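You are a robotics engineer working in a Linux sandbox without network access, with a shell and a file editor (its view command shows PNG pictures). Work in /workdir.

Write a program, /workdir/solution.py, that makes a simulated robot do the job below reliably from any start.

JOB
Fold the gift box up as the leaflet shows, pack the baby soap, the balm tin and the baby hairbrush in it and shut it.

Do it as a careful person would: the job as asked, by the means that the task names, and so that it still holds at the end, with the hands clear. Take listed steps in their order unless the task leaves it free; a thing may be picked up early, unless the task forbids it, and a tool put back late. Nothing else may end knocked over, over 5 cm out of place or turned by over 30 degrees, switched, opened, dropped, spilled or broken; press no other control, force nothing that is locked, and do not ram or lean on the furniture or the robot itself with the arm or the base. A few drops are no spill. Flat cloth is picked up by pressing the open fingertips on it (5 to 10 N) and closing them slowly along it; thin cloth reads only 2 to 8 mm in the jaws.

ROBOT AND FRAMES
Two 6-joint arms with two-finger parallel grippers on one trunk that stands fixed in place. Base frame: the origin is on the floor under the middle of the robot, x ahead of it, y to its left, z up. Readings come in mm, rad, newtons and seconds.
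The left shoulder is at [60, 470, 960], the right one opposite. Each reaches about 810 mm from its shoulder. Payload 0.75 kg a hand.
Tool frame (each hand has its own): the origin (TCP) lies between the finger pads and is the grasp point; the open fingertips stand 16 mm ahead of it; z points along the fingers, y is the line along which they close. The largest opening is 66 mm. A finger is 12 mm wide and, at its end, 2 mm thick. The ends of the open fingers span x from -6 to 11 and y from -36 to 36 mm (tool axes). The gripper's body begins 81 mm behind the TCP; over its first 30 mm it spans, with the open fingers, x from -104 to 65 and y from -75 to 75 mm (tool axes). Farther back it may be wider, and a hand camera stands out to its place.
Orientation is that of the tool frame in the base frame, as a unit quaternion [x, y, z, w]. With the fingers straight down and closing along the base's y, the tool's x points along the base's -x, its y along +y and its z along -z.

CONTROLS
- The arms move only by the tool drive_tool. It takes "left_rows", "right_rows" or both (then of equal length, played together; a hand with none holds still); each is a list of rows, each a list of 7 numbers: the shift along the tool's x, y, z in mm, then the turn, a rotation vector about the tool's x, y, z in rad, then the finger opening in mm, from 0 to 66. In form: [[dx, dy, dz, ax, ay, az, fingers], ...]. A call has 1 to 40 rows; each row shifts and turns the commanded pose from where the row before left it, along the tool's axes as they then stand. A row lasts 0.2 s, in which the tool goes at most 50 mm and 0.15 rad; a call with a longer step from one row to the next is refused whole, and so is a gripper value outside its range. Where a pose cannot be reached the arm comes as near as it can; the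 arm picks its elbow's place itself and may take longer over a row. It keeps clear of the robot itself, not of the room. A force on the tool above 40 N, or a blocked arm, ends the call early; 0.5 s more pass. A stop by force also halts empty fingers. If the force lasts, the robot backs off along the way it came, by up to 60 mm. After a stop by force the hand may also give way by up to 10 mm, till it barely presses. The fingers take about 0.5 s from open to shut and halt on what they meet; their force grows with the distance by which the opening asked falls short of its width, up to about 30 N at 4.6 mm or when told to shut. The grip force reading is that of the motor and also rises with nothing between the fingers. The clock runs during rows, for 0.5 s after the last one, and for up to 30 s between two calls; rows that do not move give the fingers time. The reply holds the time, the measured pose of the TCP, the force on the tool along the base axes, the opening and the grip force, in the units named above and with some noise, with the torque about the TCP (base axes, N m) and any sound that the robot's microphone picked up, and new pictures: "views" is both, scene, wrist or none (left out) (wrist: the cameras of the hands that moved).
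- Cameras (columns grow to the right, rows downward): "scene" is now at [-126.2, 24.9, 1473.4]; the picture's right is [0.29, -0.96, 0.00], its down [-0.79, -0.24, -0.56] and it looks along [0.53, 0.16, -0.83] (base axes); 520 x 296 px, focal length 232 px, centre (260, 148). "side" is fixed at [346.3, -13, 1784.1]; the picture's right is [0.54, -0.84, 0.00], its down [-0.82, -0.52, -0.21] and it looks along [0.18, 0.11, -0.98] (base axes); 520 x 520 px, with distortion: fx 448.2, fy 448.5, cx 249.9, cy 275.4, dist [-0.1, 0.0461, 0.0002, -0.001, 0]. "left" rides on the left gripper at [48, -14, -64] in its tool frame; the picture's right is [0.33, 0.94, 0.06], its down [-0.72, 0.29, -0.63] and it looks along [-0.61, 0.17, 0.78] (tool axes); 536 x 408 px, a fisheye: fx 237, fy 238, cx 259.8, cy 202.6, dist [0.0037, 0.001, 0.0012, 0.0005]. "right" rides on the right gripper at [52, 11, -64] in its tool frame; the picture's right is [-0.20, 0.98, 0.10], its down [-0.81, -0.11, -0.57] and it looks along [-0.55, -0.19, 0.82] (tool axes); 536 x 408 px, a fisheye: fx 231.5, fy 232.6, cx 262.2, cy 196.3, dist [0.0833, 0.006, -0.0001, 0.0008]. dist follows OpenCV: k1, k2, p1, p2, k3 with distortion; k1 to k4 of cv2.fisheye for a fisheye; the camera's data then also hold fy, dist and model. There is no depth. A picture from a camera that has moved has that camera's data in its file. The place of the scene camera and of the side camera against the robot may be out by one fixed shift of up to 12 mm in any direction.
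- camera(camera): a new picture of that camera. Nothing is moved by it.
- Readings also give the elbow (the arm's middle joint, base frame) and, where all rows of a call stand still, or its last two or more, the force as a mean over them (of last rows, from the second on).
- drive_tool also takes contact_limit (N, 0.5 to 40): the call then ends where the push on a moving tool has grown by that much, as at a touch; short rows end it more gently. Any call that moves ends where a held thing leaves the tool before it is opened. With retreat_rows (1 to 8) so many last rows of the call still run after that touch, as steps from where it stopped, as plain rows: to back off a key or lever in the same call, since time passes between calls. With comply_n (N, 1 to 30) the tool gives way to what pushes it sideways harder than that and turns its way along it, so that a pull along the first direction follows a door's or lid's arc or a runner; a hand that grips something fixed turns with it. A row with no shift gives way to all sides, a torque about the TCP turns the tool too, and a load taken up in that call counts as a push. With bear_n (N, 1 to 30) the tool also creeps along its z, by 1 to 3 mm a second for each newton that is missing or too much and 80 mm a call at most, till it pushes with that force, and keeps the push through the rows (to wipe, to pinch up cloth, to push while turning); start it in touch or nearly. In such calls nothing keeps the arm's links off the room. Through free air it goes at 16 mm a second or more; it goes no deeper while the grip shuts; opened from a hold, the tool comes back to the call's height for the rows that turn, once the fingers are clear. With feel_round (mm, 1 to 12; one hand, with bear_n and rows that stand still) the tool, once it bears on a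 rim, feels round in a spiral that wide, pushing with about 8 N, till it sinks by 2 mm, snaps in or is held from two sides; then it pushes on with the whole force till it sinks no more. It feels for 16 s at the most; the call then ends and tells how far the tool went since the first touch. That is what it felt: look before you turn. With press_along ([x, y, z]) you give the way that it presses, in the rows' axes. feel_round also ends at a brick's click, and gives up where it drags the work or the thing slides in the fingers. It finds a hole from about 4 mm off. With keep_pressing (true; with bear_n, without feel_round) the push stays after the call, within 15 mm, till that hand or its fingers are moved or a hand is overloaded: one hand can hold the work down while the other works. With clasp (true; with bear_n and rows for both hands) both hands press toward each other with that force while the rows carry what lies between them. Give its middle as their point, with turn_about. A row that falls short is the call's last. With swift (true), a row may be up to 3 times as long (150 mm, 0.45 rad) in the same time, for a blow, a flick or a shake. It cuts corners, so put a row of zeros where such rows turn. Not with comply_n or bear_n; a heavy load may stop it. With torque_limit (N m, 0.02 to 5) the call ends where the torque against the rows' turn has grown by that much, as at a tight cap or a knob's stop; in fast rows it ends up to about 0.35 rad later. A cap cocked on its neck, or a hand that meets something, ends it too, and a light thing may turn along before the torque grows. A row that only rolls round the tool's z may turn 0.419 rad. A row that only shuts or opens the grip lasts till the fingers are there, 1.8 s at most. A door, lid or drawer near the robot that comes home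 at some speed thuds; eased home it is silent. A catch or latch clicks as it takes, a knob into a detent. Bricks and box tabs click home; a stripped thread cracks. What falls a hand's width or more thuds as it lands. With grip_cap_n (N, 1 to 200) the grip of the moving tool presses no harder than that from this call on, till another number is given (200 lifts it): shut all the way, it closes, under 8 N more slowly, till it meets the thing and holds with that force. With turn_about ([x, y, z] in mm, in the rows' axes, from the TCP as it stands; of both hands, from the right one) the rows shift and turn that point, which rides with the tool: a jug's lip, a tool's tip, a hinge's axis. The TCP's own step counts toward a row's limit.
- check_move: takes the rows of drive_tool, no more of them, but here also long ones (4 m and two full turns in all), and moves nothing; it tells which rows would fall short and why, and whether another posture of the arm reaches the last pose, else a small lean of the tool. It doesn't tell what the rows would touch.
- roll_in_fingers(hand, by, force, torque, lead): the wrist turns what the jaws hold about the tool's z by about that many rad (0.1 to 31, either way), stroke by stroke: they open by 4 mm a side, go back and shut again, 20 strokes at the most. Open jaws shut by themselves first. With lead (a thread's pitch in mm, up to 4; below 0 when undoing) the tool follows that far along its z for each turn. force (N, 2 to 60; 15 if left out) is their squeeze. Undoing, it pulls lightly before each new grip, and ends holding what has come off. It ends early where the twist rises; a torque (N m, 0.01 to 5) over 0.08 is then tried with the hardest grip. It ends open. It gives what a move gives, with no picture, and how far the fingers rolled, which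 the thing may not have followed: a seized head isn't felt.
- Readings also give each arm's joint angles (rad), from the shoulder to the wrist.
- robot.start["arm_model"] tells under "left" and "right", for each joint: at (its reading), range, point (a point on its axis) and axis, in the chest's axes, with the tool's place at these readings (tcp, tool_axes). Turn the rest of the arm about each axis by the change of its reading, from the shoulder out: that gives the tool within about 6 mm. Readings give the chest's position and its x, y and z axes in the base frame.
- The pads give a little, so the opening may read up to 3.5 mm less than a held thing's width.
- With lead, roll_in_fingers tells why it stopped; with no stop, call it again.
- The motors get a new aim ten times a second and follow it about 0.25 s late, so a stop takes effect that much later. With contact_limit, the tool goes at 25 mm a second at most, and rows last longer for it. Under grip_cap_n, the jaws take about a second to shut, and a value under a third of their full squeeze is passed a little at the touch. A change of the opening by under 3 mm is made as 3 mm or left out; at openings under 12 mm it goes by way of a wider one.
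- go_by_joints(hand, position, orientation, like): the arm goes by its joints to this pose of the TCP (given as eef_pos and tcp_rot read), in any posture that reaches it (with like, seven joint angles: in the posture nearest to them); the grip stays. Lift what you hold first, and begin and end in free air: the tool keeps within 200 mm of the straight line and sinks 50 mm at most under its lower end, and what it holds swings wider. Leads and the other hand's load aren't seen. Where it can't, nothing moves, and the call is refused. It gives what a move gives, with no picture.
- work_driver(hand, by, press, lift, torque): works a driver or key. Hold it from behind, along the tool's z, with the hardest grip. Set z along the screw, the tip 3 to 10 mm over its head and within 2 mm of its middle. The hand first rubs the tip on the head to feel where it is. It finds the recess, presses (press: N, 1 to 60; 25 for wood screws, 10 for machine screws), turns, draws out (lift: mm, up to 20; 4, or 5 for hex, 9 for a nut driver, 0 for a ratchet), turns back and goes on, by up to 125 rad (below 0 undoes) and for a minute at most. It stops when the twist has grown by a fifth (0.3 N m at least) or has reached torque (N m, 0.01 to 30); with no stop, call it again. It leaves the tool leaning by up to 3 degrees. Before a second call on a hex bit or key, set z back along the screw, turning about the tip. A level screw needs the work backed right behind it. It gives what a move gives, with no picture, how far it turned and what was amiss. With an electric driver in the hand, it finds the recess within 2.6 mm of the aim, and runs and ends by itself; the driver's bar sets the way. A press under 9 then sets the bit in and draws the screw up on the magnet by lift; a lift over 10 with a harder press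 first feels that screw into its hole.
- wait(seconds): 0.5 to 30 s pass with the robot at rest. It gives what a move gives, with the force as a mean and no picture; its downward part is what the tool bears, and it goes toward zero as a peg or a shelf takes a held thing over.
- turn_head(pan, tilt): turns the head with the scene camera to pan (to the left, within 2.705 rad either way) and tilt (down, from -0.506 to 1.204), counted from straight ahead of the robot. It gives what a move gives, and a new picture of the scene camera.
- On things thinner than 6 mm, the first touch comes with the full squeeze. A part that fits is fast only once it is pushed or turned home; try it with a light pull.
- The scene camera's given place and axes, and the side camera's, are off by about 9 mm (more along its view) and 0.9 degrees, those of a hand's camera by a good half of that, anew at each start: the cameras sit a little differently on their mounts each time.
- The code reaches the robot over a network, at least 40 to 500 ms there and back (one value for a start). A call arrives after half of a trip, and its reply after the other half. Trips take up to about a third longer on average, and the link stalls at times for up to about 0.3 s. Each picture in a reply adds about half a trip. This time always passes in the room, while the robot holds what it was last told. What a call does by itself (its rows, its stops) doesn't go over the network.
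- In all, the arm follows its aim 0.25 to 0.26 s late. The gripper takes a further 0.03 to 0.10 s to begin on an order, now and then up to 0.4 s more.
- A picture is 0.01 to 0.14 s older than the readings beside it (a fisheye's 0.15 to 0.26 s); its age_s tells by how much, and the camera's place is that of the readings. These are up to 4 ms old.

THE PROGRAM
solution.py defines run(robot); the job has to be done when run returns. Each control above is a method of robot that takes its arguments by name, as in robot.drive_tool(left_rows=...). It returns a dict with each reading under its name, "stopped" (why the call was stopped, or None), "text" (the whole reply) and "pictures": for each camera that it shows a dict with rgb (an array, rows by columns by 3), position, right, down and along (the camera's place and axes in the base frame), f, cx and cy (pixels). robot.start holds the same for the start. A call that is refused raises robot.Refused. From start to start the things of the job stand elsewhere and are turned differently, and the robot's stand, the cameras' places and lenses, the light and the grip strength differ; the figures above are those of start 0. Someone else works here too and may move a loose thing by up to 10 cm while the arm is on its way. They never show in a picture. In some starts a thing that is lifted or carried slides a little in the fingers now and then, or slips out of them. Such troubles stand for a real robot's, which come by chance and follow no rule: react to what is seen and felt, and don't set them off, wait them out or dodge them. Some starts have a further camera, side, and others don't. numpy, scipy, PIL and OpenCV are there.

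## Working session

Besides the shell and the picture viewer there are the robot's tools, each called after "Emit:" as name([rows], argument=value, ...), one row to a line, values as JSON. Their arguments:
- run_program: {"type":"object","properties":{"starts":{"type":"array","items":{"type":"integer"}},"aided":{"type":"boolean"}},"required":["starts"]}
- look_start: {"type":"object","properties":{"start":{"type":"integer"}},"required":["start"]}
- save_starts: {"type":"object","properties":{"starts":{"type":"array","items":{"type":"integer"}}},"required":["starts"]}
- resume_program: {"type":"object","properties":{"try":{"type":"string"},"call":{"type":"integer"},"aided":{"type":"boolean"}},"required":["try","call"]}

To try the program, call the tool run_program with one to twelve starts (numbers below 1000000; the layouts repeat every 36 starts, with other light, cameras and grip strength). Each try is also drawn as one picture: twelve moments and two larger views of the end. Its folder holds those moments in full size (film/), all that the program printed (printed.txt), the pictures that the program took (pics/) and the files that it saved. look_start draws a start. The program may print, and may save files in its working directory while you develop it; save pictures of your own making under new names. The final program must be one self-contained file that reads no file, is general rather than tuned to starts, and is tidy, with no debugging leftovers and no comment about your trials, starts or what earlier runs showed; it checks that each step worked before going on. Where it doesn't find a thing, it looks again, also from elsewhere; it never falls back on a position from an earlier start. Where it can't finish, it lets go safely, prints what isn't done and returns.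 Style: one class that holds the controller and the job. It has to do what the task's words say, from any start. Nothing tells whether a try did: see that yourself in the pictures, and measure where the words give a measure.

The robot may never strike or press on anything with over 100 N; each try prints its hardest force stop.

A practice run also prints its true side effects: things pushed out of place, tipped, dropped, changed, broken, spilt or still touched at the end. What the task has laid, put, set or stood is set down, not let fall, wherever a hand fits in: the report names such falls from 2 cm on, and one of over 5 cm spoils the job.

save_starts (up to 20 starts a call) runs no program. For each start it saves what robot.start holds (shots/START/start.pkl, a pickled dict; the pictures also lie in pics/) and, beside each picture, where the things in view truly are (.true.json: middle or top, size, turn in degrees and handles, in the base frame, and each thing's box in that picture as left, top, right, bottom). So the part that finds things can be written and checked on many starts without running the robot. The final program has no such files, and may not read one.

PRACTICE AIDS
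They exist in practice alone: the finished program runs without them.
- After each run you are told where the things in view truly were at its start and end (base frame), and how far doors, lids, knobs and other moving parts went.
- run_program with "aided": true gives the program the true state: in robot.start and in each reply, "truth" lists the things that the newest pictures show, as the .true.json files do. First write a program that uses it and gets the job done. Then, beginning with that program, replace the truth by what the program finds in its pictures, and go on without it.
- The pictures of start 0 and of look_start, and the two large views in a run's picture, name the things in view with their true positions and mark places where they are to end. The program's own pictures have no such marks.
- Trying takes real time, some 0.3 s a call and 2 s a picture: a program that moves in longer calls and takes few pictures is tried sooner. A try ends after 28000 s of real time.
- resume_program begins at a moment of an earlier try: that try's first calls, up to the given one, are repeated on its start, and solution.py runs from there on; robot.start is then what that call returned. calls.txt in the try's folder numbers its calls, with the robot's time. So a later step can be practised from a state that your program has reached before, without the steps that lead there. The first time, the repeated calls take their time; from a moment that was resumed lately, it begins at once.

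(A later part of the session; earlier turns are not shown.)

```bash
cd /workdir && cat src/b_pix.py
```

```text
# A picture with its own small error of pose and what was found in it: rims of dark things (pixel and outward
# normal), the dots on the card's cut edges, and for each pixel how much it speaks for card.
View = namedtuple("View", "name picture joints nudge rims dots card")


def to_pixels(picture, d):
    """Pixels of directions given in the camera's axes."""
    side = np.linalg.norm(d[..., :2], axis=-1, keepdims=True) + 1e-9
    if picture.get("model") == "fisheye":
        angle = np.arctan2(side, d[..., 2:])
        radius = angle * np.polyval([*picture["dist"][::-1], 1], np.minimum(angle, 1.6) ** 2)
    else:
        radius = side / np.maximum(d[..., 2:], 0.1 * side)
    return d[..., :2] * radius / side * [picture["f"], picture.get("fy", picture["f"])] + [picture["cx"], picture["cy"]]


def to_rays(picture, pixels):
    """Directions, in the camera's axes, of pixels."""
    flat = (pixels - [picture["cx"], picture["cy"]]) / [picture["f"], picture.get("fy", picture["f"])]
    angles = np.linspace(0, 1.46, 600)
    radii = (to_pixels(picture, np.c_[np.sin(angles), 0 * angles, np.cos(angles)])[:, 0] - picture["cx"]) / picture["f"]
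    angle = np.interp(np.linalg.norm(flat, axis=-1, keepdims=True), radii, angles)
    return np.concatenate([unit(flat) * np.sin(angle), np.cos(angle)], -1)


def camera_axes(picture):
    return Rotation.from_matrix(np.c_[picture["right"], picture["down"], picture["along"]]).as_matrix()


def sample(image, pixels, outside=0):
    return map_coordinates(image, [pixels[..., 1], pixels[..., 0]], order=0, cval=outside)


def disc(size):
    return cv2.getStructuringElement(cv2.MORPH_ELLIPSE, (size, size))


def find_rims(dark, light):
    """Where a mask ends against something lighter, to a fraction of a pixel, with the outward normals."""
    rims = [np.zeros((0, 4))]
    for contour in cv2.findContours(dark, cv2.RETR_LIST, cv2.CHAIN_APPROX_NONE)[0]:
        if len(contour) >= 30:
            points = contour[:, 0].astype(float)
            along = unit(np.roll(points, -4, 0) - np.roll(points, 4, 0))
            rims.append(np.c_[points, -along[:, 1], along[:, 0]][::3])
    rims, steps = np.vstack(rims), np.arange(-4, 5.1, 0.5)
    across = rims[:, None, :2] + steps[:, None] * rims[:, None, 2:]
    profile = map_coordinates(light, [across[..., 1], across[..., 0]], order=1)
    rise = np.maximum(profile[:, 2:] - profile[:, :-2], 0)
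    weight = np.maximum(rise - 0.6 * rise.max(1, keepdims=True), 0) + 1e-9
    offset = weight @ steps[1:-1] / weight.sum(1)
    rims[:, :2] += offset[:, None] * rims[:, 2:]
    return rims[(profile[:, -4:].min(1) > 1.5 * profile[:, :3].mean(1) + 28) & (abs(offset) < 3)]


def find_features(picture):
    rgb = cv2.GaussianBlur(picture["rgb"].astype(np.float32), (0, 0), 0.7)
    red, green, blue = np.moveaxis(rgb, 2, 0)
    close_up = picture.get("model") == "fisheye"
    plain = cv2.morphologyEx(red, cv2.MORPH_OPEN, disc(7 if close_up else 1))
    teal = (green - red) / (green + red + 20) > 0.17
    dark = teal | (plain < np.maximum(22, 0.38 * cv2.dilate(plain, disc(11))))
    dark = cv2.morphologyEx(dark.astype(np.uint8), cv2.MORPH_OPEN, disc(3))
    brown = cv2.morphologyEx(cv2.GaussianBlur(red - 0.35 * green, (0, 0), 0.8), cv2.MORPH_TOPHAT, disc(9))
    dots = (brown == cv2.dilate(brown, np.ones((1, 5)))) | (brown == cv2.dilate(brown, np.ones((5, 1))))
    dots &= (brown > np.maximum(12, 0.55 * cv2.dilate(brown, disc(5)))) & close_up
    dots &= cv2.morphologyEx(dark, cv2.MORPH_CLOSE, disc(11)) > 0
    dots &= (cv2.dilate(teal.astype(np.uint8), disc(25)) > 0) & (np.indices(red.shape).sum(0) % 2 == 0)
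    card = np.where(dark, np.where(teal, 1.0, 0.0), np.clip((25 - plain) / 30, -1, 0)).astype(np.float32)
    return find_rims(dark, plain), np.argwhere(dots)[:, ::-1].astype(float), card


def card_edges():
    """The edges of each panel's two faces and of its middle layer: panel, layer, both ends, and whether it is dotted."""
    edges = []
    for (index, (name, panel)), layer in product(enumerate(PANELS.items()), (-1, 1, 0)):
        for a, b in zip(panel.outline, np.roll(panel.outline, -1, 0)):
            dotted = not layer and abs(a[0] + b[0]) > 200 and abs(a[1] - b[1]) > abs(a[0] - b[0])
            edges.append((index, layer, *a, layer * CARD / 2, *b, layer * CARD / 2, dotted))
    return np.array(edges)


EDGES = card_edges()
EDGE_STEPS = np.ceil(np.linalg.norm(EDGES[:, 5:8] - EDGES[:, 2:5], axis=1) / 8).astype(int)
STEP_EDGE = np.repeat(np.arange(len(EDGES)), EDGE_STEPS)
STEP_SHARE = np.concatenate([np.arange(count) / count for count in EDGE_STEPS])[:, None]
LOOPS = np.split(np.arange(len(STEP_EDGE)), np.flatnonzero(np.diff(EDGES[STEP_EDGE, 1])) + 1)
NEXT_STEP = np.concatenate([np.roll(loop, -1) for loop in LOOPS])
TWIN_STEP = np.concatenate([LOOPS[i + (1, -1, 0)[i % 3]] for i in range(len(LOOPS))])      # on the other face


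def edge_ends(pose, angles):
    rots, shifts = (np.array(part)[EDGES[:, 0].astype(int)] for part in zip(*panel_frames(pose, angles).values()))
    return np.einsum("nij,nkj->kni", rots, EDGES[:, 2:8].reshape(-1, 2, 3)) + shifts


def edge_points(ends):
    return ends[0, STEP_EDGE] * (1 - STEP_SHARE) + ends[1, STEP_EDGE] * STEP_SHARE


def draw_card(picture, place, axes, ends):
    """The pixels that the card covers, and its edges as short pieces between pixels."""
    pixels = to_pixels(picture, (edge_points(ends) - place) @ axes)
    cover, fixed = np.zeros(picture["rgb"].shape[:2], np.uint8), np.round(16 * pixels).astype(np.int32)
    for loop in LOOPS:
        cv2.fillPoly(cover, [fixed[loop]], 1, shift=4)
    return cover, np.stack([pixels, pixels[NEXT_STEP]], 1)


def pair_up(points, normals, pieces, outward, gate):
    """For the points that lie within a gate of a piece that faces their way: their numbers and the pieces'."""
    if not len(points) or not len(pieces):
        return np.zeros(0, int), np.zeros(0, int)
    tree = cKDTree(np.c_[pieces.mean(1), (gate + 8) * outward])
    near = tree.query(np.c_[points, (gate + 8) * normals], range(1, min(4, len(pieces)) + 1))[1]
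    along, off = pieces[near, 1] - pieces[near, 0], points[:, None] - pieces[near, 0]
    off -= along * np.clip((off * along).sum(-1) / ((along ** 2).sum(-1) + 1e-9), 0, 1)[..., None]
    gap = np.hypot(np.linalg.norm(off, axis=-1), 1.5 * gate * np.linalg.norm(normals[:, None] - outward[near], axis=-1))
    kept = np.flatnonzero(gap.min(1) < gate)
    return kept, near[kept, gap[kept].argmin(1)]


def match_card(view, place, axes, ends, gate):
    """The rays of the rims and dots that lie near an edge of the card as it is believed to be, and those edges."""
    cover, pieces = draw_card(view.picture, place, axes, ends)
    outward = unit(pieces[:, 1] - pieces[:, 0]) @ [[0, 1], [-1, 0]]
    beside = pieces.mean(1) + np.array([1.5, 4, -1.5, -4])[:, None, None] * outward
    ahead, behind = sample(cover, beside, 1).reshape(2, 2, -1).any(1)
    outward[ahead] *= -1
    outer, dotted = np.flatnonzero((ahead != behind) & (EDGES[STEP_EDGE, 1] != 0)), np.flatnonzero(EDGES[STEP_EDGE, 8])
    outer = outer[((pieces[outer] - pieces[TWIN_STEP[outer]]).mean(1) * outward[outer]).sum(1) >= 0]
    rims, at_rims = pair_up(view.rims[:, :2], view.rims[:, 2:], pieces[outer], outward[outer], gate)
    dots, at_dots = pair_up(view.dots, 0 * view.dots, pieces[dotted], 0 * outward[dotted], gate)
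    rays = to_rays(view.picture, np.vstack([view.rims[rims, :2], view.dots[dots]]))
    return rays, STEP_EDGE[np.r_[outer[at_rims], dotted[at_dots]]]


def off_edges(view, place, axes, ends, rays):
    """By how many pixels rays pass the edges with these ends."""
    return view.picture["f"] * (unit(np.cross(ends[0] - place, ends[1] - place)) @ axes * rays).sum(1)


def finger_outline(picture, place, axes):
    """Points along the outline of the open fingers' ends, in the tool frame, and their outward normals in a picture."""
    points, normals = [], []
    for side in (1, -1):
        corners = np.array([(x + slope * back, side * (33 + y + flare * back), 16 - back) for (x, slope), (y, flare), back
                            in product(((-1.3, -0.349), (8.4, 0.209)), ((0, 0.08), (1.56, 0.416)), (0, 35))])
        seen = (corners - place) @ axes
        hull = corners[cv2.convexHull(np.float32(seen[:, :2] / seen[:, 2:]), returnPoints=False).ravel()]
        for a, b in zip(hull, np.roll(hull, -1, 0)):
            if max(a[2], b[2]) > 0:
                line = np.linspace(a, b, int(np.linalg.norm(b - a)) + 2)
                points.append((line[1:] + line[:-1]) / 2)
                normals.append(unit(np.diff(to_pixels(picture, (line - place) @ axes), axis=0)) @ [[0, -1], [1, 0]])
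    return np.vstack(points), np.vstack(normals)


NUDGE = (0.5, 0.5, 0.5, 0.002, 0.002, 0.002)
# How a hinge, or a chain of hinges, may stand after it was worked on.
CHAIN = ("front wall", "wall top", "inner wall")
ROLLED = dict.fromkeys(CHAIN, 90.0)
GUESSES = {name: [{name: angle} for angle in np.arange(-60.0 if "ear" in name else 0.0, 121, 2.5)] for name in PANELS}
GUESSES["front wall"] = [ROLLED] + [dict(zip(CHAIN, (front, share * bend, (1 - share) * bend))) for front, bend, share
                                    in product(np.arange(0.0, 77, 4), range(0, 161, 8), (0.05, 0.3, 0.55)) if bend > 150 * share - 8]
GUESSES["back wall"] = [{"back wall": back, "lid": lid} for back, lid in product(np.arange(0.0, 91, 2.5), np.arange(0.0, 97, 6))]
ROUGH_GUESSES = {
    ("front wall",): [ROLLED, dict(zip(CHAIN, (45.0, 1.0, 23.0))), dict(zip(CHAIN, (55.0, 40.0, 70.0)))],
    ("back wall",): [{"back wall": back, "lid": lid} for back, lid in
                     np.array([(12, 0), (25, 0), (38, 0), (50, 0), (50, 20), (50, 40), (65, 50), (80, 60), (85, 75), (89, 92.0)])],
}


def level_grid(middle, reach, cell):
    """Points on a level plane round a middle: rows go along x, columns along y."""
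    x, y = (cell * np.arange(-(r // cell), r // cell + 1) for r in reach)
    return middle + x[:, None, None] * X + y[:, None] * Y


# The loose things: length, width and height, and their looks as level layers from the table up. A layer is
# round or square, with its middle, half its length and width, and its tints against the table.
SIZES = {"tin": (53, 53, 21), "soap": (77, 49, 22), "brush": (122, 34, 20)}
GRIP_WIDTH, GRIP_HEIGHT = {"tin": 52, "soap": 48, "brush": 18}, {"tin": 10, "soap": 10, "brush": 5}
LOOKS = {
    "soap": [(3, 0, 0, 0, 56, 43, -0.06, 0, 0, 0), (4, 0, 0, 0, 45, 32, -0.14, 0, 0, 0.4),
             *[(30, 0, 0, z, 35.5, 22.7, -0.2, 0.05, 0.35, 1) for z in (0, 7, 14)],
             (30, 0, 0, 22, 35.5, 22.7, 0.1, 0.03, 0.4, 1), (30, 0, 6, 22, 35.5, 16.7, 0.27, -0.04, -0.12, 1)],
    "tin": [(2, 0, 0, 0, 42, 42, -0.06, 0, 0, 0), (2, 0, 0, 0, 32, 32, -0.12, 0, 0, 0.4),
            *[(2, 0, 0, z, 24.5, 24.5, -0.2, 0, -0.03, 1) for z in (0, 7, 14, 21)],
            (2, 0, 0, 21, 22.5, 22.5, 0.17, 0.1, -0.1, 1)],
    "brush": [(3, -3, 0, 0, 85, 34, -0.04, 0, 0, 0), (4, -26, 0, 0, 41, 17, -0.15, 0, 0, 0.4),
              (2, 32, 0, 0, 31, 24, -0.13, 0, 0, 0.4), (5, -26, 0, 7, 38, 8, 0.13, 0.06, 0.13, 1),
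              (2, 32, 0, 7, 25, 16, 0.05, 0.06, 0.13, 1), (4, 29, 0, 17, 14, 8, 0.13, 0.01, 0, 1)],
}


def headings(name, step):
    return np.arange(0, 360, 360 if name == "tin" else step)


def tints(rgb):
    """For each pixel how light, pink, yellow and rich in edges it is."""
    light = np.log(np.float32(rgb) + 15)
    edges = np.linalg.norm(cv2.GaussianBlur(light, (0, 0), 0.7) - cv2.GaussianBlur(light, (0, 0), 1.4), axis=2)
    red, green, blue = np.moveaxis(cv2.GaussianBlur(light, (0, 0), 0.8), -1, 0)
    return np.dstack([(red + green + blue) / 3, red - green, (red + green) / 2 - blue,
                      np.clip(cv2.GaussianBlur(edges, (0, 0), 1) / 0.06, 0, 1)])


def draw_thing(name, heading, slant, cell):
    """The tints of a thing as seen along a slant on a level grid at the height of its top, and where they count."""
    grid = level_grid(SIZES[name][2] * Z, [SIZES[name][0] / 2 + 32] * 2, cell / 2)
    image = np.zeros((*grid.shape[:2], 4), np.float32)
    for power, x, y, z, length, width, *tint in LOOKS[name]:
        local = (grid + slant * (SIZES[name][2] - z)) @ turn(Z, heading) - [x, y, 0]
        image[abs(local[..., 0] / length) ** power + abs(local[..., 1] / width) ** power < 1] = tint
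    return cv2.GaussianBlur(image, (0, 0), 2)[::2, ::2], np.float32(image[::2, ::2].any(2))


def likeness(image, drawn, near):
    """For every place in an image of tints, its correlation with a drawn thing."""
    weights, near = np.float32([1, 4, 2, 0.35]), near / near.sum()
    image, drawn = (image - image.mean((0, 1))) * weights, (drawn - np.einsum("ij,ijk", near, drawn)) * weights
    shared = sum(cv2.filter2D(image[..., k], -1, drawn[..., k] * near) for k in range(4))
    spread = cv2.filter2D((image ** 2).sum(2), -1, near) - (cv2.filter2D(image, -1, near) ** 2).sum(2)
    own = (near * (drawn ** 2).sum(2)).sum()
    return shared / np.sqrt(own * (abs(spread) + 0.1 * own))


EYE_TO_TIP = np.array([-46.0, 0, 80])
```

```bash
cd /workdir && cat src/c_ctrl.py
```

```text
class GiftBoxJob:
    """The controller of the two arms, and the job."""

    def __init__(self, robot):
        self.robot, self.reading = robot, robot.start
        self.offsets = {arm: np.zeros(6) for arm in ARMS}     # true joint angles less the read ones
        self.shift = {arm: np.zeros(3) for arm in ARMS}       # true place of the arm less the stated one
        self.lag = {arm: LAG.copy() for arm in ARMS}
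        self.lag_doubt = {arm: np.diag(LAG_SPREAD ** 2) for arm in ARMS}
        self.grip = {arm: float(np.clip(self.reading[arm + "_grip_width"], 0, 66)) for arm in ARMS}
        self.aim, self.push, self.trim, self.sense, self.command = {}, {}, {}, {}, {}
        for arm in ARMS:
            self.take_over(arm)
        self.lens, self.bracket, self.blind = {}, {}, {}
        self.mount = {name: np.zeros(6) for name in (*ARMS, "scene")}     # how each camera is off its stated pose
        self.pose = np.array([0, 0, PLATE_TOP - 95, 0])       # the box: x, y, z and yaw in rad, until it is seen
        self.margin = 50.0                                    # kept from everything until the arms are calibrated
        self.angles = {name: 0.0 for name in PANELS}
        self.tries, self.overbend = Counter(), {"side": 156.0, "ear": 168.0}
        self.clicks = 0                                       # of tabs, since the front wall was last seen open
        self.things, self.packed, self.carrying = {}, set(), None
        self.leaflet, self.table = np.zeros((0, 3)), None

    # ---- Where the arms are

    def joints(self, arm):
        return np.delete(np.array(self.reading[arm + "_joint angles"], float), 2)

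    def take_over(self, arm):
        """Go on from where the arm is measured to be."""
        self.aim[arm], self.push[arm] = self.joints(arm), ZERO
        self.trim[arm], self.sense[arm] = np.zeros(6), np.zeros(6)
        self.forget_lag(arm, np.r_[:6, 18:24])
        self.command[arm] = forward(arm, self.aim[arm] + self.lead(arm))[:2]

    def forget_lag(self, arm, terms):
        doubt = self.lag_doubt[arm]
        self.lag[arm][terms] = doubt[terms] = doubt[:, terms] = 0
        doubt[terms, terms] = LAG_SPREAD[terms] ** 2

    def lead(self, arm):
        return lag_terms(arm, self.aim[arm], self.sense[arm]) @ self.lag[arm]

    def learn_lag(self, arm):
        """A Kalman step on how far the joints, at rest in free air, are from their aim."""
        terms, doubt = lag_terms(arm, self.aim[arm], self.sense[arm]), self.lag_doubt[arm]
        noise = 0.001 + LAG[12:18] * (1 - abs(self.sense[arm]))
        gain = doubt @ terms.T @ np.linalg.inv(terms @ doubt @ terms.T + np.diag(noise ** 2))
        self.lag[arm] += gain @ (self.aim[arm] + self.trim[arm] - self.joints(arm))
        self.lag_doubt[arm] = doubt - gain @ terms @ doubt

    def fingertips(self, arm, q=None):
        """The true place of the fingertips and the true tool axes, now or at read joint angles q."""
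        tcp, rot, _, _ = forward(arm, (self.joints(arm) if q is None else q) + self.offsets[arm])
        return tcp + rot @ TIP + self.shift[arm], rot

    def solve(self, arm, tip, rot):
        return inverse(arm, tip - rot @ TIP - self.shift[arm], rot) - self.offsets[arm]

    def in_room(self, way):
        rot = spin(Z, self.pose[3])
        return Way(self.pose[:3] + rot @ way.tip, rot @ way.rot, way.grip, rot @ way.push)

    def in_box(self, point):
        return (point - self.pose[:3]) @ spin(Z, self.pose[3])

    def tip_in_box(self, arm):
        return self.in_box(self.fingertips(arm)[0])

    # ---- Driving the soft joints

    def drive(self, steps, **options):
        """Play steps (joint angles, opening, push, trim), leading each joint by its load and its friction."""
        first, count = 0, max(len(s) for s in steps.values()) + 2     # the last rows stand still
        while first < count:
            rows = {arm + "_rows": [self.row(arm, *s[min(i, len(s) - 1)]) for i in range(first, min(count, first + 40))]
                    for arm, s in steps.items()}
            self.reading = self.robot.drive_tool(**rows, **options)
            stop, short = self.reading["stopped"] or "", "out of reach" in self.reading["text"]
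            self.clicks += sum(heard.count("click") for heard in re.findall(r"heard:.*", self.reading["text"]))
            if stop:                                          # a stop relaxes both arms
                steps = {arm: steps.get(arm, [self.step(arm)]) for arm in ARMS}
            for arm in steps if stop or short else ():
                self.take_over(arm)
            if short or stop and (self.carrying or "left the tool" not in stop):
                raise Setback(stop or "a pose was out of reach")
            first = min(first + int(row[1]), count - 2) if (row := re.search(r"row (\d+)", stop)) else first + 40

    def step(self, arm):
        return self.aim[arm], self.grip[arm], self.push[arm], self.trim[arm]

    def row(self, arm, q, grip, push, trim):
        tcp, rot, places, axes = forward(arm, q)
        load = np.cross(axes, tcp + rot @ TIP - places) @ push / STIFFNESS
        stuck = self.sense[arm] * (push[2] > -8)              # under a firm press, friction lasts only as long as motion
        self.sense[arm] = np.clip(stuck + (q - self.aim[arm]) / 0.0015, -1, 1)
        if push[2] < -8:
            self.sense[arm][1:3] = np.maximum(self.sense[arm][1:3], 0)
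        self.aim[arm], self.grip[arm], self.push[arm], self.trim[arm] = q, grip, push, trim
        tcp, rot, _, _ = forward(arm, q + load + trim + self.lead(arm))
        place, axes = self.command[arm]
        step, twist = (tcp - place) @ axes, rotvec(axes.T @ rot)
        step, twist = step / max(1, np.linalg.norm(step) / 49.5), twist / max(1, np.linalg.norm(twist) / 0.149)
        self.command[arm] = place + axes @ step, axes @ Rotation.from_rotvec(twist).as_matrix()
        return [*map(float, step), *map(float, twist), float(np.clip(grip, 0, 66))]

    def move(self, ways, pace=25.0, keep_trim=False, **options):
        """Take one hand, or both in step, in straight lines through ways given in the box frame."""
        last = {arm: Way(*self.fingertips(arm, self.aim[arm]), push=self.push[arm]) for arm in ways}
        steps = {arm: [] for arm in ways}
        for goals in zip(*ways.values()):
            goals = dict(zip(ways, map(self.in_room, goals)))
            twists = {arm: rotvec(last[arm].rot.T @ way.rot) for arm, way in goals.items()}
            count = int(np.ceil(max(max(np.linalg.norm(way.tip - last[arm].tip) / pace, np.linalg.norm(twists[arm]) / 0.08,
                                        np.linalg.norm(way.push - last[arm].push) / 4, 1) for arm, way in goals.items())))
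            for (arm, way), t in product(goals.items(), np.arange(1, count + 1) / count):
                tip, rot, _, push = last[arm]
                q = self.solve(arm, tip + t * (way.tip - tip), rot @ Rotation.from_rotvec(t * twists[arm]).as_matrix())
                steps[arm].append((q, way.grip, push + t * (way.push - push)))
            last = goals
        for arm, path in steps.items():
            fade = np.linspace(1, float(keep_trim), len(path) + 1)[1:]
            steps[arm] = [(*step, share * self.trim[arm]) for step, share in zip(path, fade)]
        self.drive(steps, **options)

    def miss(self, arm):
        """From where the fingertips are meant to be to where they are, along the box's axes."""
        return (self.fingertips(arm)[0] - self.fingertips(arm, self.aim[arm])[0]) @ spin(Z, self.pose[3])

    def settle(self, arm, within=1.2, tries=3):
        """In free air: learn how the joints lag, and make up for it."""
        for left in range(tries, -1, -1):
            self.learn_lag(arm)
            if not left or np.linalg.norm(self.miss(arm)) < within:
                return
            lag = self.aim[arm] - self.joints(arm)
            self.sense[arm] = np.where(abs(lag) > 0.001, np.sign(lag), self.sense[arm])
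            self.drive({arm: [self.step(arm)]})

    def track(self, arm, ways, pace=5.0):
        """Follow ways against a load that is not known well, trimming the joints by their lag after each."""
        for way in ways:
            self.move({arm: [way]}, pace, keep_trim=True)
            self.trim[arm] = np.clip(self.trim[arm] + 0.7 * (self.aim[arm] - self.joints(arm)), -0.05, 0.05)

    # ---- Choosing postures and routes

    def balls(self, arm, q, grip):
        return arm_balls(arm, q + self.offsets[arm], grip) + self.shift[arm]

    def clearance(self, balls, panels=(), touching=True):
        """Room between each ball and the table, the robot's plate, the leaflet, loose things and these panels."""
        over = np.stack([balls[..., 0] - PLATE_EDGE, balls[..., 2] - PLATE_TOP], -1)
        room = np.linalg.norm(np.maximum(over, 0), axis=-1) + np.minimum(over.max(-1), 0)
        clutter = np.vstack([self.leaflet] + [outline_of(thing) for thing in self.things.values()])
        if len(clutter):
            room = np.minimum(room, cKDTree(clutter).query(balls, distance_upper_bound=90 + self.margin)[0])
        frames = panel_frames(self.pose, self.angles)
        table = balls[..., 2] - self.pose[2] - RADII
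        card = card_distance(balls, {name: frames[name] for name in panels}) - RADII
        if touching:
            table[..., :FINGER_BALLS] += 30
            card[..., :FINGER_BALLS] = 3 * card[..., :FINGER_BALLS] + 6
        return np.minimum(room - RADII, np.minimum(table, card)) - self.margin

    def standing(self, but=()):
        """The panels that are off the table, but for these and what hangs on them."""
        frames, names, skipped = panel_frames(self.pose, self.angles), [], set(but)
        for name, panel in PANELS.items():
            if panel.parent in skipped:
                skipped.add(name)
            if name not in skipped and frames[name][0][2, 2] < 0.99:
                names.append(name)
        return names

    def rate(self, arm, options, panels):
        """(cost, option, joint angles) for those options (own cost, ways, details) that an arm can do, best first."""
        if not options:
            return []
        rot = spin(Z, self.pose[3])
        tips = np.array([[way.tip for way in option[1]] for option in options]) @ rot.T + self.pose[:3]
        q = self.solve(arm, tips, rot @ np.array([[way.rot for way in option[1]] for option in options]))
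        spare = np.minimum(q - JOINT_LOW, JOINT_HIGH - q).min((1, 2))
        able = np.flatnonzero((spare > 0) & (abs(np.diff(q, axis=1)).max((1, 2), initial=0) < 2))
        if not len(able):
            return []
        balls = self.balls(arm, q[able], [[way.grip for way in options[i][1]] for i in able])
        room = self.clearance(balls, panels).min((1, 2))
        costs = np.array([options[i][0] for i in able]) + crowding(room) + 40 * np.maximum(0.15 - spare[able], 0)
        return [(costs[i], options[able[i]], q[able[i]]) for i in np.argsort(costs) if np.isfinite(costs[i])]

    def choose(self, options, panels=(), arms=ARMS):
        """The best (cost, arm, option) for a step that one hand does alone."""
        best = [(cost, arm, option) for arm in arms for cost, option, _ in self.rate(arm, options, panels)[:1]]
        if not best:
            raise Setback("out of reach")
        return min(best, key=lambda b: b[0])

    def side_axes(self, side):
        """The way up a side wall that is propped from within, and the way in from its face."""
        rot = turn(PANELS[side].axis, min(self.angles[side], 85))
        return rot @ unit(PANELS[side].hinge), rot @ Z

    def holds(self, arm, spots, propped=None):
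        """Options for pressing shut fingers on one of these spots, moved over to prop a side wall if one is named."""
        options = []
        for spot in spots:
            heading = bearing(np.r_[spot, 0] - self.in_box(SHOULDER[arm]))
            rots = turn(Z, heading) @ HOLD_TURNS
            for rot, cost in zip(rots, HOLD_COSTS):
                tip, inward = np.array([*spot, CARD / 2 + overhang(rot)]), ZERO
                if propped:
                    up, inward = self.side_axes(propped)
                    section = tip + finger_section(rot, up, WALL - tip[2]) - PANELS[propped].hinge
                    corner = section[(section @ inward).argmin()]
                    tip[0] -= (corner @ inward - CARD / 2) / inward[0]
                    if abs(tip[0]) > 78 or abs(corner[1]) > 78:
                        continue
                options.append((cost, [Way(tip + 70 * Z + 18 * inward, rot), Way(tip, rot)], None))
        return options

    def pairs(self, options, moving, helps, propped=None, count=1):
        """The best (cost, working arm, its option, the other's ways) for a step that needs both hands."""
        found = []
        for arm in ARMS:
            works = self.rate(arm, options, self.standing(but=moving))
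            holds = works and self.rate(OTHER[arm], helps(OTHER[arm]), [name for name in self.standing() if name != propped])
            if not holds:
                continue
            hold_costs = np.array([hold[0] for hold in holds])
            hold_balls = arm_balls(OTHER[arm], np.array([hold[2][1] for hold in holds])).reshape(-1, 3)
            for cost, option, q in works[:30]:
                if len(found) == count and cost + hold_costs[0] >= found[-1][0]:
                    break
                gaps = (cdist(hold_balls, arm_balls(arm, q).reshape(-1, 3)) - np.tile(RADII, len(q))).min(1)
                total = cost + hold_costs + crowding(1.5 * (gaps.reshape(-1, len(RADII)) - RADII).min(1) - 9)
                if np.isfinite(total.min()):
                    found = sorted(found + [(total.min(), arm, option, holds[total.argmin()][1][1])], key=lambda f: f[0])[:count]
        if not found:
            raise Setback("out of reach")
        return found

    def route(self, arm, stops):
        path, last = [], self.aim[arm]
        for q in stops:
            tcp, rot, _, _ = forward(arm, np.linspace(last, q, 11))
            fastest = max(np.linalg.norm(np.diff(tcp, axis=0), axis=1).max() / 40,
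                          np.linalg.norm(rotvec(np.swapaxes(rot[:-1], 1, 2) @ rot[1:]), axis=1).max() / 0.135)
            path += list(np.linspace(last, q, int(max(10 * fastest, abs(q - last).max() / 0.2)) + 2)[1:])
            last = q

    def travel(self, arm, goal, grip=None):
        """Go through free air to joint angles, over the top or by the parking place where the direct way is tight."""
        grip = self.grip[arm] if grip is None else grip
        other = arm_balls(OTHER[arm], self.joints(OTHER[arm]))

        def raised(q, by):
            return q - [0, by, 0, 0, 0, 0]

        def room(path):
            balls = self.balls(arm, path, np.full(len(path), max(grip, self.grip[arm])))
            apart = (np.linalg.norm(arm_balls(arm, path)[:, :, None] - other, axis=-1) - RADII).min(-1) - RADII
            return np.minimum(self.clearance(balls, self.standing(), touching=False), apart).min(1)

        routes = [[goal]] + [[raised(self.aim[arm], by), *via, raised(goal, by), goal]
                             for via in ([], [PARKED]) for by in (0.15, 0.3, 0.5)] + [[PARKED, goal]]
        paths = [self.route(arm, stops) for stops in routes]
        enough = min(35, room(np.array([self.aim[arm], goal])).min() - 3)
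        path = max(paths, key=lambda p: min(room(p).min(), enough) - 0.01 * len(p))
        self.drive({arm: [(q, grip, ZERO, np.zeros(6)) for q in path]})

    def reach(self, arm, way):
        way = self.in_room(way)
        self.forget_lag(arm, np.r_[18:24])
        self.travel(arm, self.solve(arm, way.tip, way.rot), way.grip)
        self.settle(arm, within=6)

    def parked(self, arm):
        return abs(self.aim[arm] - PARKED).max() < 0.05

    def park(self, arm):
        if not self.parked(arm):
            self.travel(arm, PARKED)
```

```bash
cd /workdir && cat src/d_see.py
```

```text
    # ---- Fitting the box and the arms to pictures

    def snap(self, name):
        self.reading = self.robot.wait(seconds=0.5)
        return self.view_of(name, self.robot.camera(camera=name)["pictures"][name])

    def view_of(self, name, picture):
        joints = self.joints(name) if name in ARMS else None
        if name not in self.bracket:
            tcp, rot = forward(name, joints)[:2] if name in ARMS else (WORK_PLACE - TIP, np.eye(3))
            axes, self.lens[name] = camera_axes(picture), {key: value for key, value in picture.items() if key != "rgb"}
            self.bracket[name] = (tcp + rot @ TIP - picture["position"]) @ axes, rot.T @ axes
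        return self.without_hand(View(name, picture, joints, np.zeros(6), *find_features(picture)))

    def without_hand(self, view):
        if view.name not in self.blind:
            return view
        rims, dots = (found[sample(self.blind[view.name], found) == 0] for found in (view.rims, view.dots))
        return view._replace(rims=rims, dots=dots)

    def eye(self, view):
        """The true place and axes of the camera that took a view."""
        pivot, rot = self.fingertips(view.name, view.joints) if view.name in ARMS else (WORK_PLACE, np.eye(3))
        (ahead, turned), error = self.bracket[view.name], self.mount[view.name] + view.nudge
        axes = rot @ turned @ Rotation.from_rotvec(error[3:]).as_matrix()
        return pivot - axes @ (ahead + error[:3]), axes

    def pixels(self, view, points):
        place, axes = self.eye(view)
        return to_pixels(view.picture, (points - place) @ axes)

    def find_fingers(self, arm, views):
        """What is dark in all of a hand's views is the hand, and tells where the camera sits against the fingers."""
        light = np.percentile([view.picture["rgb"].max(2) for view in views], 80, axis=0)
        light = cv2.GaussianBlur(light, (0, 0), 0.7)
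        dark = cv2.morphologyEx(np.uint8(light < 62), cv2.MORPH_OPEN, disc(3))
        rims, picture, (ahead, axes) = find_rims(dark, light), views[0].picture, self.bracket[arm]
        self.blind[arm] = cv2.dilate(cv2.morphologyEx(dark, cv2.MORPH_CLOSE, disc(31)), disc(13))
        for gate in (50, 35, 20, 10, 6, 4, 4):
            points, normals = finger_outline(picture, TIP - axes @ (ahead + self.mount[arm][:3]), axes)

            def seen(shift):
                return to_pixels(picture, (points - TIP) @ axes + ahead + shift)

            tree = cKDTree(rims * [1, 1, 2 * gate, 2 * gate])
            gap, near = tree.query(np.c_[seen(self.mount[arm][:3]), 2 * gate * normals])
            self.mount[arm][:3] = least_squares(
                lambda shift: np.r_[((seen(shift) - rims[near, :2]) * normals).sum(1)[gap < gate], shift / 10],
                self.mount[arm][:3], loss="cauchy", f_scale=gate / 5).x
        return (gap < gate).mean()

    def match(self, views, gate):
        ends = edge_ends(self.pose, self.angles)
        return [match_card(view, *self.eye(view), ends, gate) for view in views]

    def misses(self, views, matches):
        ends = edge_ends(self.pose, self.angles)
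        return np.concatenate([off_edges(view, *self.eye(view), ends[:, edges], rays)
                               for view, (rays, edges) in zip(views, matches)])

    def support(self, views, gate=3.0):
        """How many rims and dots the card explains as it is believed to be."""
        return np.exp(-2 * (self.misses(views, self.match(views, gate)) / gate) ** 2).sum()

    def fit(self, views, unknowns, gates):
        """Gauss-Newton steps with narrowing gates. An unknown is its holder and key, its expected value and its spread."""
        count = len(unknowns)
        unknowns = unknowns + [(view.nudge, k, 0, NUDGE[k]) for view in views for k in range(6)]
        for gate in gates:
            matches = self.match(views, gate)
            misses, slopes = self.misses(views, matches), []
            for together in [[unknown] for unknown in unknowns[:count]] + [unknowns[count + k::6] for k in range(6)]:
                for holder, key, _, spread in together:
                    holder[key] += spread / 1000
                slopes.append(1000 * (self.misses(views, matches) - misses))
                for holder, key, _, spread in together:
                    holder[key] -= spread / 1000
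            slopes, cuts = np.array(slopes).T, np.cumsum([len(rays) for rays, _ in matches])[:-1]
            slopes = np.hstack([slopes[:, :count], block_diag(*np.split(slopes[:, count:], cuts))])
            weighted = slopes.T / ((gate / 3) ** 2 + misses ** 2)
            strain = np.array([(holder[key] - expected) / spread for holder, key, expected, spread in unknowns])
            doubt = np.linalg.inv(weighted @ slopes + np.eye(len(unknowns)))
            for (holder, key, _, spread), step in zip(unknowns, doubt @ (weighted @ misses + strain)):
                holder[key] -= spread * step
        return np.sqrt(np.diag(doubt))[:count] * [unknown[3] for unknown in unknowns[:count]]

    def pose_unknowns(self, spread, height=0.01):
        return [(self.pose, k, self.pose[k], s) for k, s in enumerate((spread, spread, height, spread / 200))]

    def arm_unknowns(self):
        unknowns = [(self.mount["scene"], k, 0, s) for k, s in enumerate((15, 15, 15, 0.015, 0.015, 0.015))]
        for arm in ARMS:
            unknowns += [(self.offsets[arm], k, 0, np.radians(s)) for k, s in enumerate((1, 0.6, 0.6, 3, 3, 4))]
            unknowns += [(self.shift[arm], k, 0, s) for k, s in enumerate((12, 4, 3))]
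            unknowns += [(self.mount[arm], k, 0, 0.008) for k in (3, 4, 5)]
        return unknowns

    # ---- Finding things on the table

    def from_above(self, view, image, grid):
        """An image of a view as it lies on a level grid."""
        pixels = np.float32(self.pixels(view, grid))
        return cv2.remap(image, pixels[..., 0], pixels[..., 1], cv2.INTER_LINEAR)

    def find_box(self, view, *guesses):
        """Search the table for the box's outline as the head sees it, folded as believed or as one of the guesses."""
        middle, found = np.array([450, 150, self.pose[2]]), []
        grid = level_grid(middle, (420, 780), 4)
        card = self.from_above(view, view.card, grid)
        for yaw, guess in product(np.radians(np.arange(-80, 81, 5)), ({}, *guesses)):
            if not guesses or abs(yaw - self.pose[3]) < 0.4:
                cover, _ = draw_card(view.picture, *self.eye(view), edge_ends([*middle, yaw], self.angles | guess))
                shape = self.from_above(view, np.float32(cover), grid)
                _, score, _, at = cv2.minMaxLoc(cv2.filter2D(card, -1, shape, borderType=cv2.BORDER_CONSTANT))
                found.append((score, shape.sum(), self.angles | guess, *grid[at[::-1]][:2], yaw))
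        score, area, self.angles, *self.pose[[0, 1, 3]] = max(found, key=lambda f: f[0])
        self.fit([view], self.pose_unknowns(30), (8, 5, 3, 2, 2))
        return score / area

    def find_table(self, view):
        """The near and side edges of the table: round the box and round the largest stretch that shows no edges."""
        light = np.log(np.float32(view.picture["rgb"]) + 20)
        edges = np.linalg.norm(cv2.GaussianBlur(light, (0, 0), 1) - cv2.GaussianBlur(light, (0, 0), 2), axis=2)
        grid = level_grid(np.array([400, 0, self.pose[2]]), (180, 620), 4)
        calm = np.uint8(self.from_above(view, cv2.GaussianBlur(edges, (0, 0), 1.2) + (view.card >= 0), grid) < 0.026)
        _, parts = cv2.connectedComponents(cv2.erode(calm, disc(11), borderValue=0))
        largest = np.bincount(parts[(parts > 0) & (abs(grid[..., 1]) < 400)]).argmax()
        card = edge_ends(self.pose, self.angles)[0]
        points = np.vstack([grid[cv2.dilate(np.uint8(parts == largest), disc(19)) > 0], card - 15 * unit(card - self.pose[:3])])
        sides = ConvexHull(points[:, :2]).equations
        self.table = sides[sides[:, 0] < 0.35]

    def on_table(self, points):
        """How far within the table's outline points are."""
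        return -(points[..., :2] @ self.table[:, :2].T + self.table[:, 2]).max(-1)

    def find_leaflet(self, view):
        """Where the leaflet stands, from the two large green drawings that are side by side at its foot."""
        place, axes = self.eye(view)
        cover, _ = draw_card(view.picture, place, axes, edge_ends(self.pose, self.angles))
        count, parts = cv2.connectedComponents(np.uint8((view.card > 0) & (cv2.dilate(cover, disc(7)) == 0)))
        rays = [to_rays(view.picture, np.argwhere(parts == k)[:, ::-1]) @ axes.T for k in range(1, count)]
        patches = [place + r * (self.pose[2] - place[2]) / r[:, 2:] for r in rays]
        patches = sorted((p for p in patches if np.linalg.norm(p[0] - self.pose[:3]) < 800), key=len)[-2:]
        if len(patches) == 2:
            middle, across = (patches[0].mean(0) + patches[1].mean(0)) / 2, patches[0].mean(0) - patches[1].mean(0)
            back = unit(np.cross(Z, across) * (np.cross(Z, across) @ (middle - place)))
            foot = middle + back * (((np.vstack(patches) - middle) @ back).min() - 12)
            grid = product((0, 40), np.linspace(-1.1, 1.1, 22), np.linspace(0, 270, 13))
            self.leaflet = foot + np.array(list(grid)) @ [back, across, Z + 0.1 * back]

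    def sightings(self, view, name, middle, reach, cell, headings):
        """The places that look most like a thing, as (likeness, thing), best first."""
        grid, place = level_grid(np.r_[middle[:2], self.pose[2] + SIZES[name][2] - 1], reach, cell), self.eye(view)[0]
        image, bare = self.from_above(view, tints(view.picture["rgb"]), grid), np.uint8(view.card < 0)
        for points in [self.leaflet] + [outline_of(thing) for other, thing in self.things.items() if other != name]:
            if len(points):
                cv2.fillConvexPoly(bare, cv2.convexHull(np.int32(self.pixels(view, points) + 0.5)), 0)
        bare = np.float32(self.from_above(view, cv2.erode(bare, disc(7)), grid) & (self.on_table(grid) > -50))
        card = self.from_above(view, draw_card(view.picture, *self.eye(view), edge_ends(self.pose, self.angles))[0], grid)
        calm = (bare * (1.001 - card))[..., None] * (1.01 - image[..., 3:])
        ground, share = (cv2.GaussianBlur(part, (0, 0), 40 / cell) + part.mean((0, 1)) / 50 for part in (image * calm, calm))
        image = (image - ground / (share[..., None] + 1e-6)) * bare[..., None]
        image[..., 0] -= 0.2 * card * (1 - bare) * (view.name in ARMS)
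        slant = (middle - place) / (place[2] - middle[2])
        scores = np.array([likeness(image, *draw_thing(name, heading, slant, cell)) for heading in headings])
        best = scores.max(0) * bare * np.interp(self.on_table(grid), (-30, -20, 8, 16), (0, 0.7, 0.7, 1))
        peaks = sorted(map(tuple, np.argwhere((best == cv2.dilate(best, disc(15))) & (best > 0.3))), key=lambda at: -best[at])
        return [(best[at], Thing(grid[at] - SIZES[name][2] / 2 * Z, headings[scores[:, at[0], at[1]].argmax()], np.array(SIZES[name])))
                for at in peaks[:5]]

    # ---- Looking

    def head_view(self):
        for arm in sorted(ARMS, key=lambda arm: -self.fingertips(arm)[0][2]):
            self.park(arm)
        return self.snap("scene")

    def in_sight(self, arm, directions):
        """Whether directions in a tool's axes are in its camera's picture, clear of the open fingers."""
        (ahead, axes), lens = self.bracket[arm], self.lens[arm]
        eye, off = TIP - axes @ (ahead + self.mount[arm][:3]), to_pixels(lens, directions @ axes) - [lens["cx"], lens["cy"]]
        at = eye + directions * (12 - eye[0]) / np.minimum(directions[..., :1], -0.001)
        clear = (at[..., 2] > 14) | (abs(at[..., 1]) < np.interp(at[..., 2], (-55, 10), (0, 24)))
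        return clear & (abs(off[..., 1]) < 182) & (np.linalg.norm(off, axis=-1) < 240)

    def outlooks(self, arm, eyes, points, weights=None):
        """Options for holding an open hand's camera at one of these (cost, place), by how many points it sees."""
        options = []
        for own, eye in eyes:
            shares = np.average(self.in_sight(arm, unit(points - eye) @ ANY_TURNS), 1, weights)
            options += [(own + cost / 2 + 20 * (1 - share), [Way(eye + rot @ EYE_TO_TIP, rot, 66.0)], None)
                        for rot, cost, share in zip(ANY_TURNS, ANY_COSTS, shares) if share > 0.3]
        return self.rate(arm, options, self.standing())

    def hand_view(self, eye, points, weights=None):
        """A picture of points from about this place, by whichever hand suits."""
        eyes = [(np.hypot(x, y) / 12, np.add(eye, (x, y, 0))) for x, y in product((-90, -45, 0, 45), (-70, 0, 70))]
        best = [(cost + 2 * self.parked(arm), arm, option[1][0])
                for arm in ARMS for cost, option, _ in self.outlooks(arm, eyes, points, weights)[:1]]
        if not best:
            raise Setback("no hand can look there")
        _, arm, way = min(best)
        self.park(OTHER[arm])
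        self.reach(arm, way)
        return self.snap(arm)

    def calibrate(self, count, heights):
        """Look at the flat box in unlike postures, to learn how the arms and cameras differ from their readings."""
        views = [self.head_view()]
        self.find_box(views[0])
        before, outline = self.pose.copy(), edge_ends(np.zeros(4), self.angles)[0]
        eyes = self.in_box(np.array(list(product((300, 390, 480), range(-150, 351, 100), self.pose[2] + np.array(heights)))))
        eyes = [(np.hypot(eye[0], eye[1] - 60) / 80, eye) for eye in eyes]
        for arm in ARMS:
            costs, _, postures = zip(*self.outlooks(arm, eyes, outline[::6]))
            costs, postures, apart, own = np.array(costs), np.vstack(postures), 3.0, []
            for _ in range(count):
                q = postures[np.argmax(apart - costs / 6)]
                apart = np.minimum(apart, np.linalg.norm((postures - q) * [3, 3, 2, 1, 1.5, 0.7], axis=1))
                self.forget_lag(arm, np.r_[18:24])
                self.travel(arm, q, 66.0)
                self.learn_lag(arm)
                own.append(self.snap(arm))
            self.park(arm)
            self.find_fingers(arm, own)
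            views += map(self.without_hand, own)
        self.find_box(self.head_view())
        if np.linalg.norm(self.pose - before) > 5:
            raise Setback("the box was moved")
        self.fit(views, self.pose_unknowns(30, 30) + self.arm_unknowns(), (80, 70, 60, 45, 30, 20, 12, 8, 5, 3, 3))
        for arm in ARMS:
            if np.median([self.support([view]) for view in views if view.name == arm]) < 40:
                raise Setback("a hand's pictures do not fit the box")

    def scan(self, views, guesses):
        """Set some hinges to the one of these guesses that explains the views best."""
        def merit(guess):
            self.angles.update(guess)
            return self.support(views, 4) - 0.03 * sum(abs(guess[name] - before[name]) for name in guess)

        before = dict(self.angles)
        self.angles.update(max(guesses, key=merit))

    def look(self, *moved):
        """Find the box, and measure its pose and its hinges, of which the named ones may be anywhere."""
        head, before = self.head_view(), self.pose.copy()
        self.find_box(head, *ROUGH_GUESSES.get(moved[:1], ()))
        poses = [before] + [self.pose.copy()] * bool(np.linalg.norm((self.pose - before) * [1, 1, 1, 200]) > 8)
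        self.pose, name = poses[-1].copy(), moved[0] if moved else "left side"
        rot, shift = panel_frames(np.zeros(4), self.angles)[PANELS[name].parent]
        out, along = unit(PANELS[name].hinge), abs(PANELS[name].axis)
        crease = shift + rot @ (PANELS[name].hinge + along * np.r_[np.mean(PANELS[name].outline, 0), 0])
        points = edge_points(edge_ends(np.zeros(4), self.angles))[::14]
        weights = np.exp(-(np.linalg.norm(points - crease - 30 * out, axis=1) / 120) ** 2) + 0.05
        above = np.r_[crease[:2], 195 + max(0, points[:, 2].max() - 80)]
        self.measure([head] + [self.hand_view(above + by, points, weights) for by in (-80 * out, 25 * out - 60 * along)], poses, moved)

    def measure(self, views, poses, moved):
        before, found = self.angles, []
        for self.pose in poses:
            self.angles = dict(before)
            self.fit(views, self.pose_unknowns(8), (20, 12, 7, 4))
            for name in moved + moved[:-1]:
                self.scan(views, GUESSES[name])
            free = {hinge for name in moved for hinge in GUESSES[name][0]}
            hinges = [(self.angles, name, self.angles[name], 5 if name in free else 2.5) for name in free | set(self.standing())]
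            self.fit(views, self.pose_unknowns(4) + hinges, (8, 6, 4, 3, 2))
            found.append((self.support(views), self.pose, self.angles))
        _, self.pose, self.angles = max(found, key=lambda f: f[0])
```

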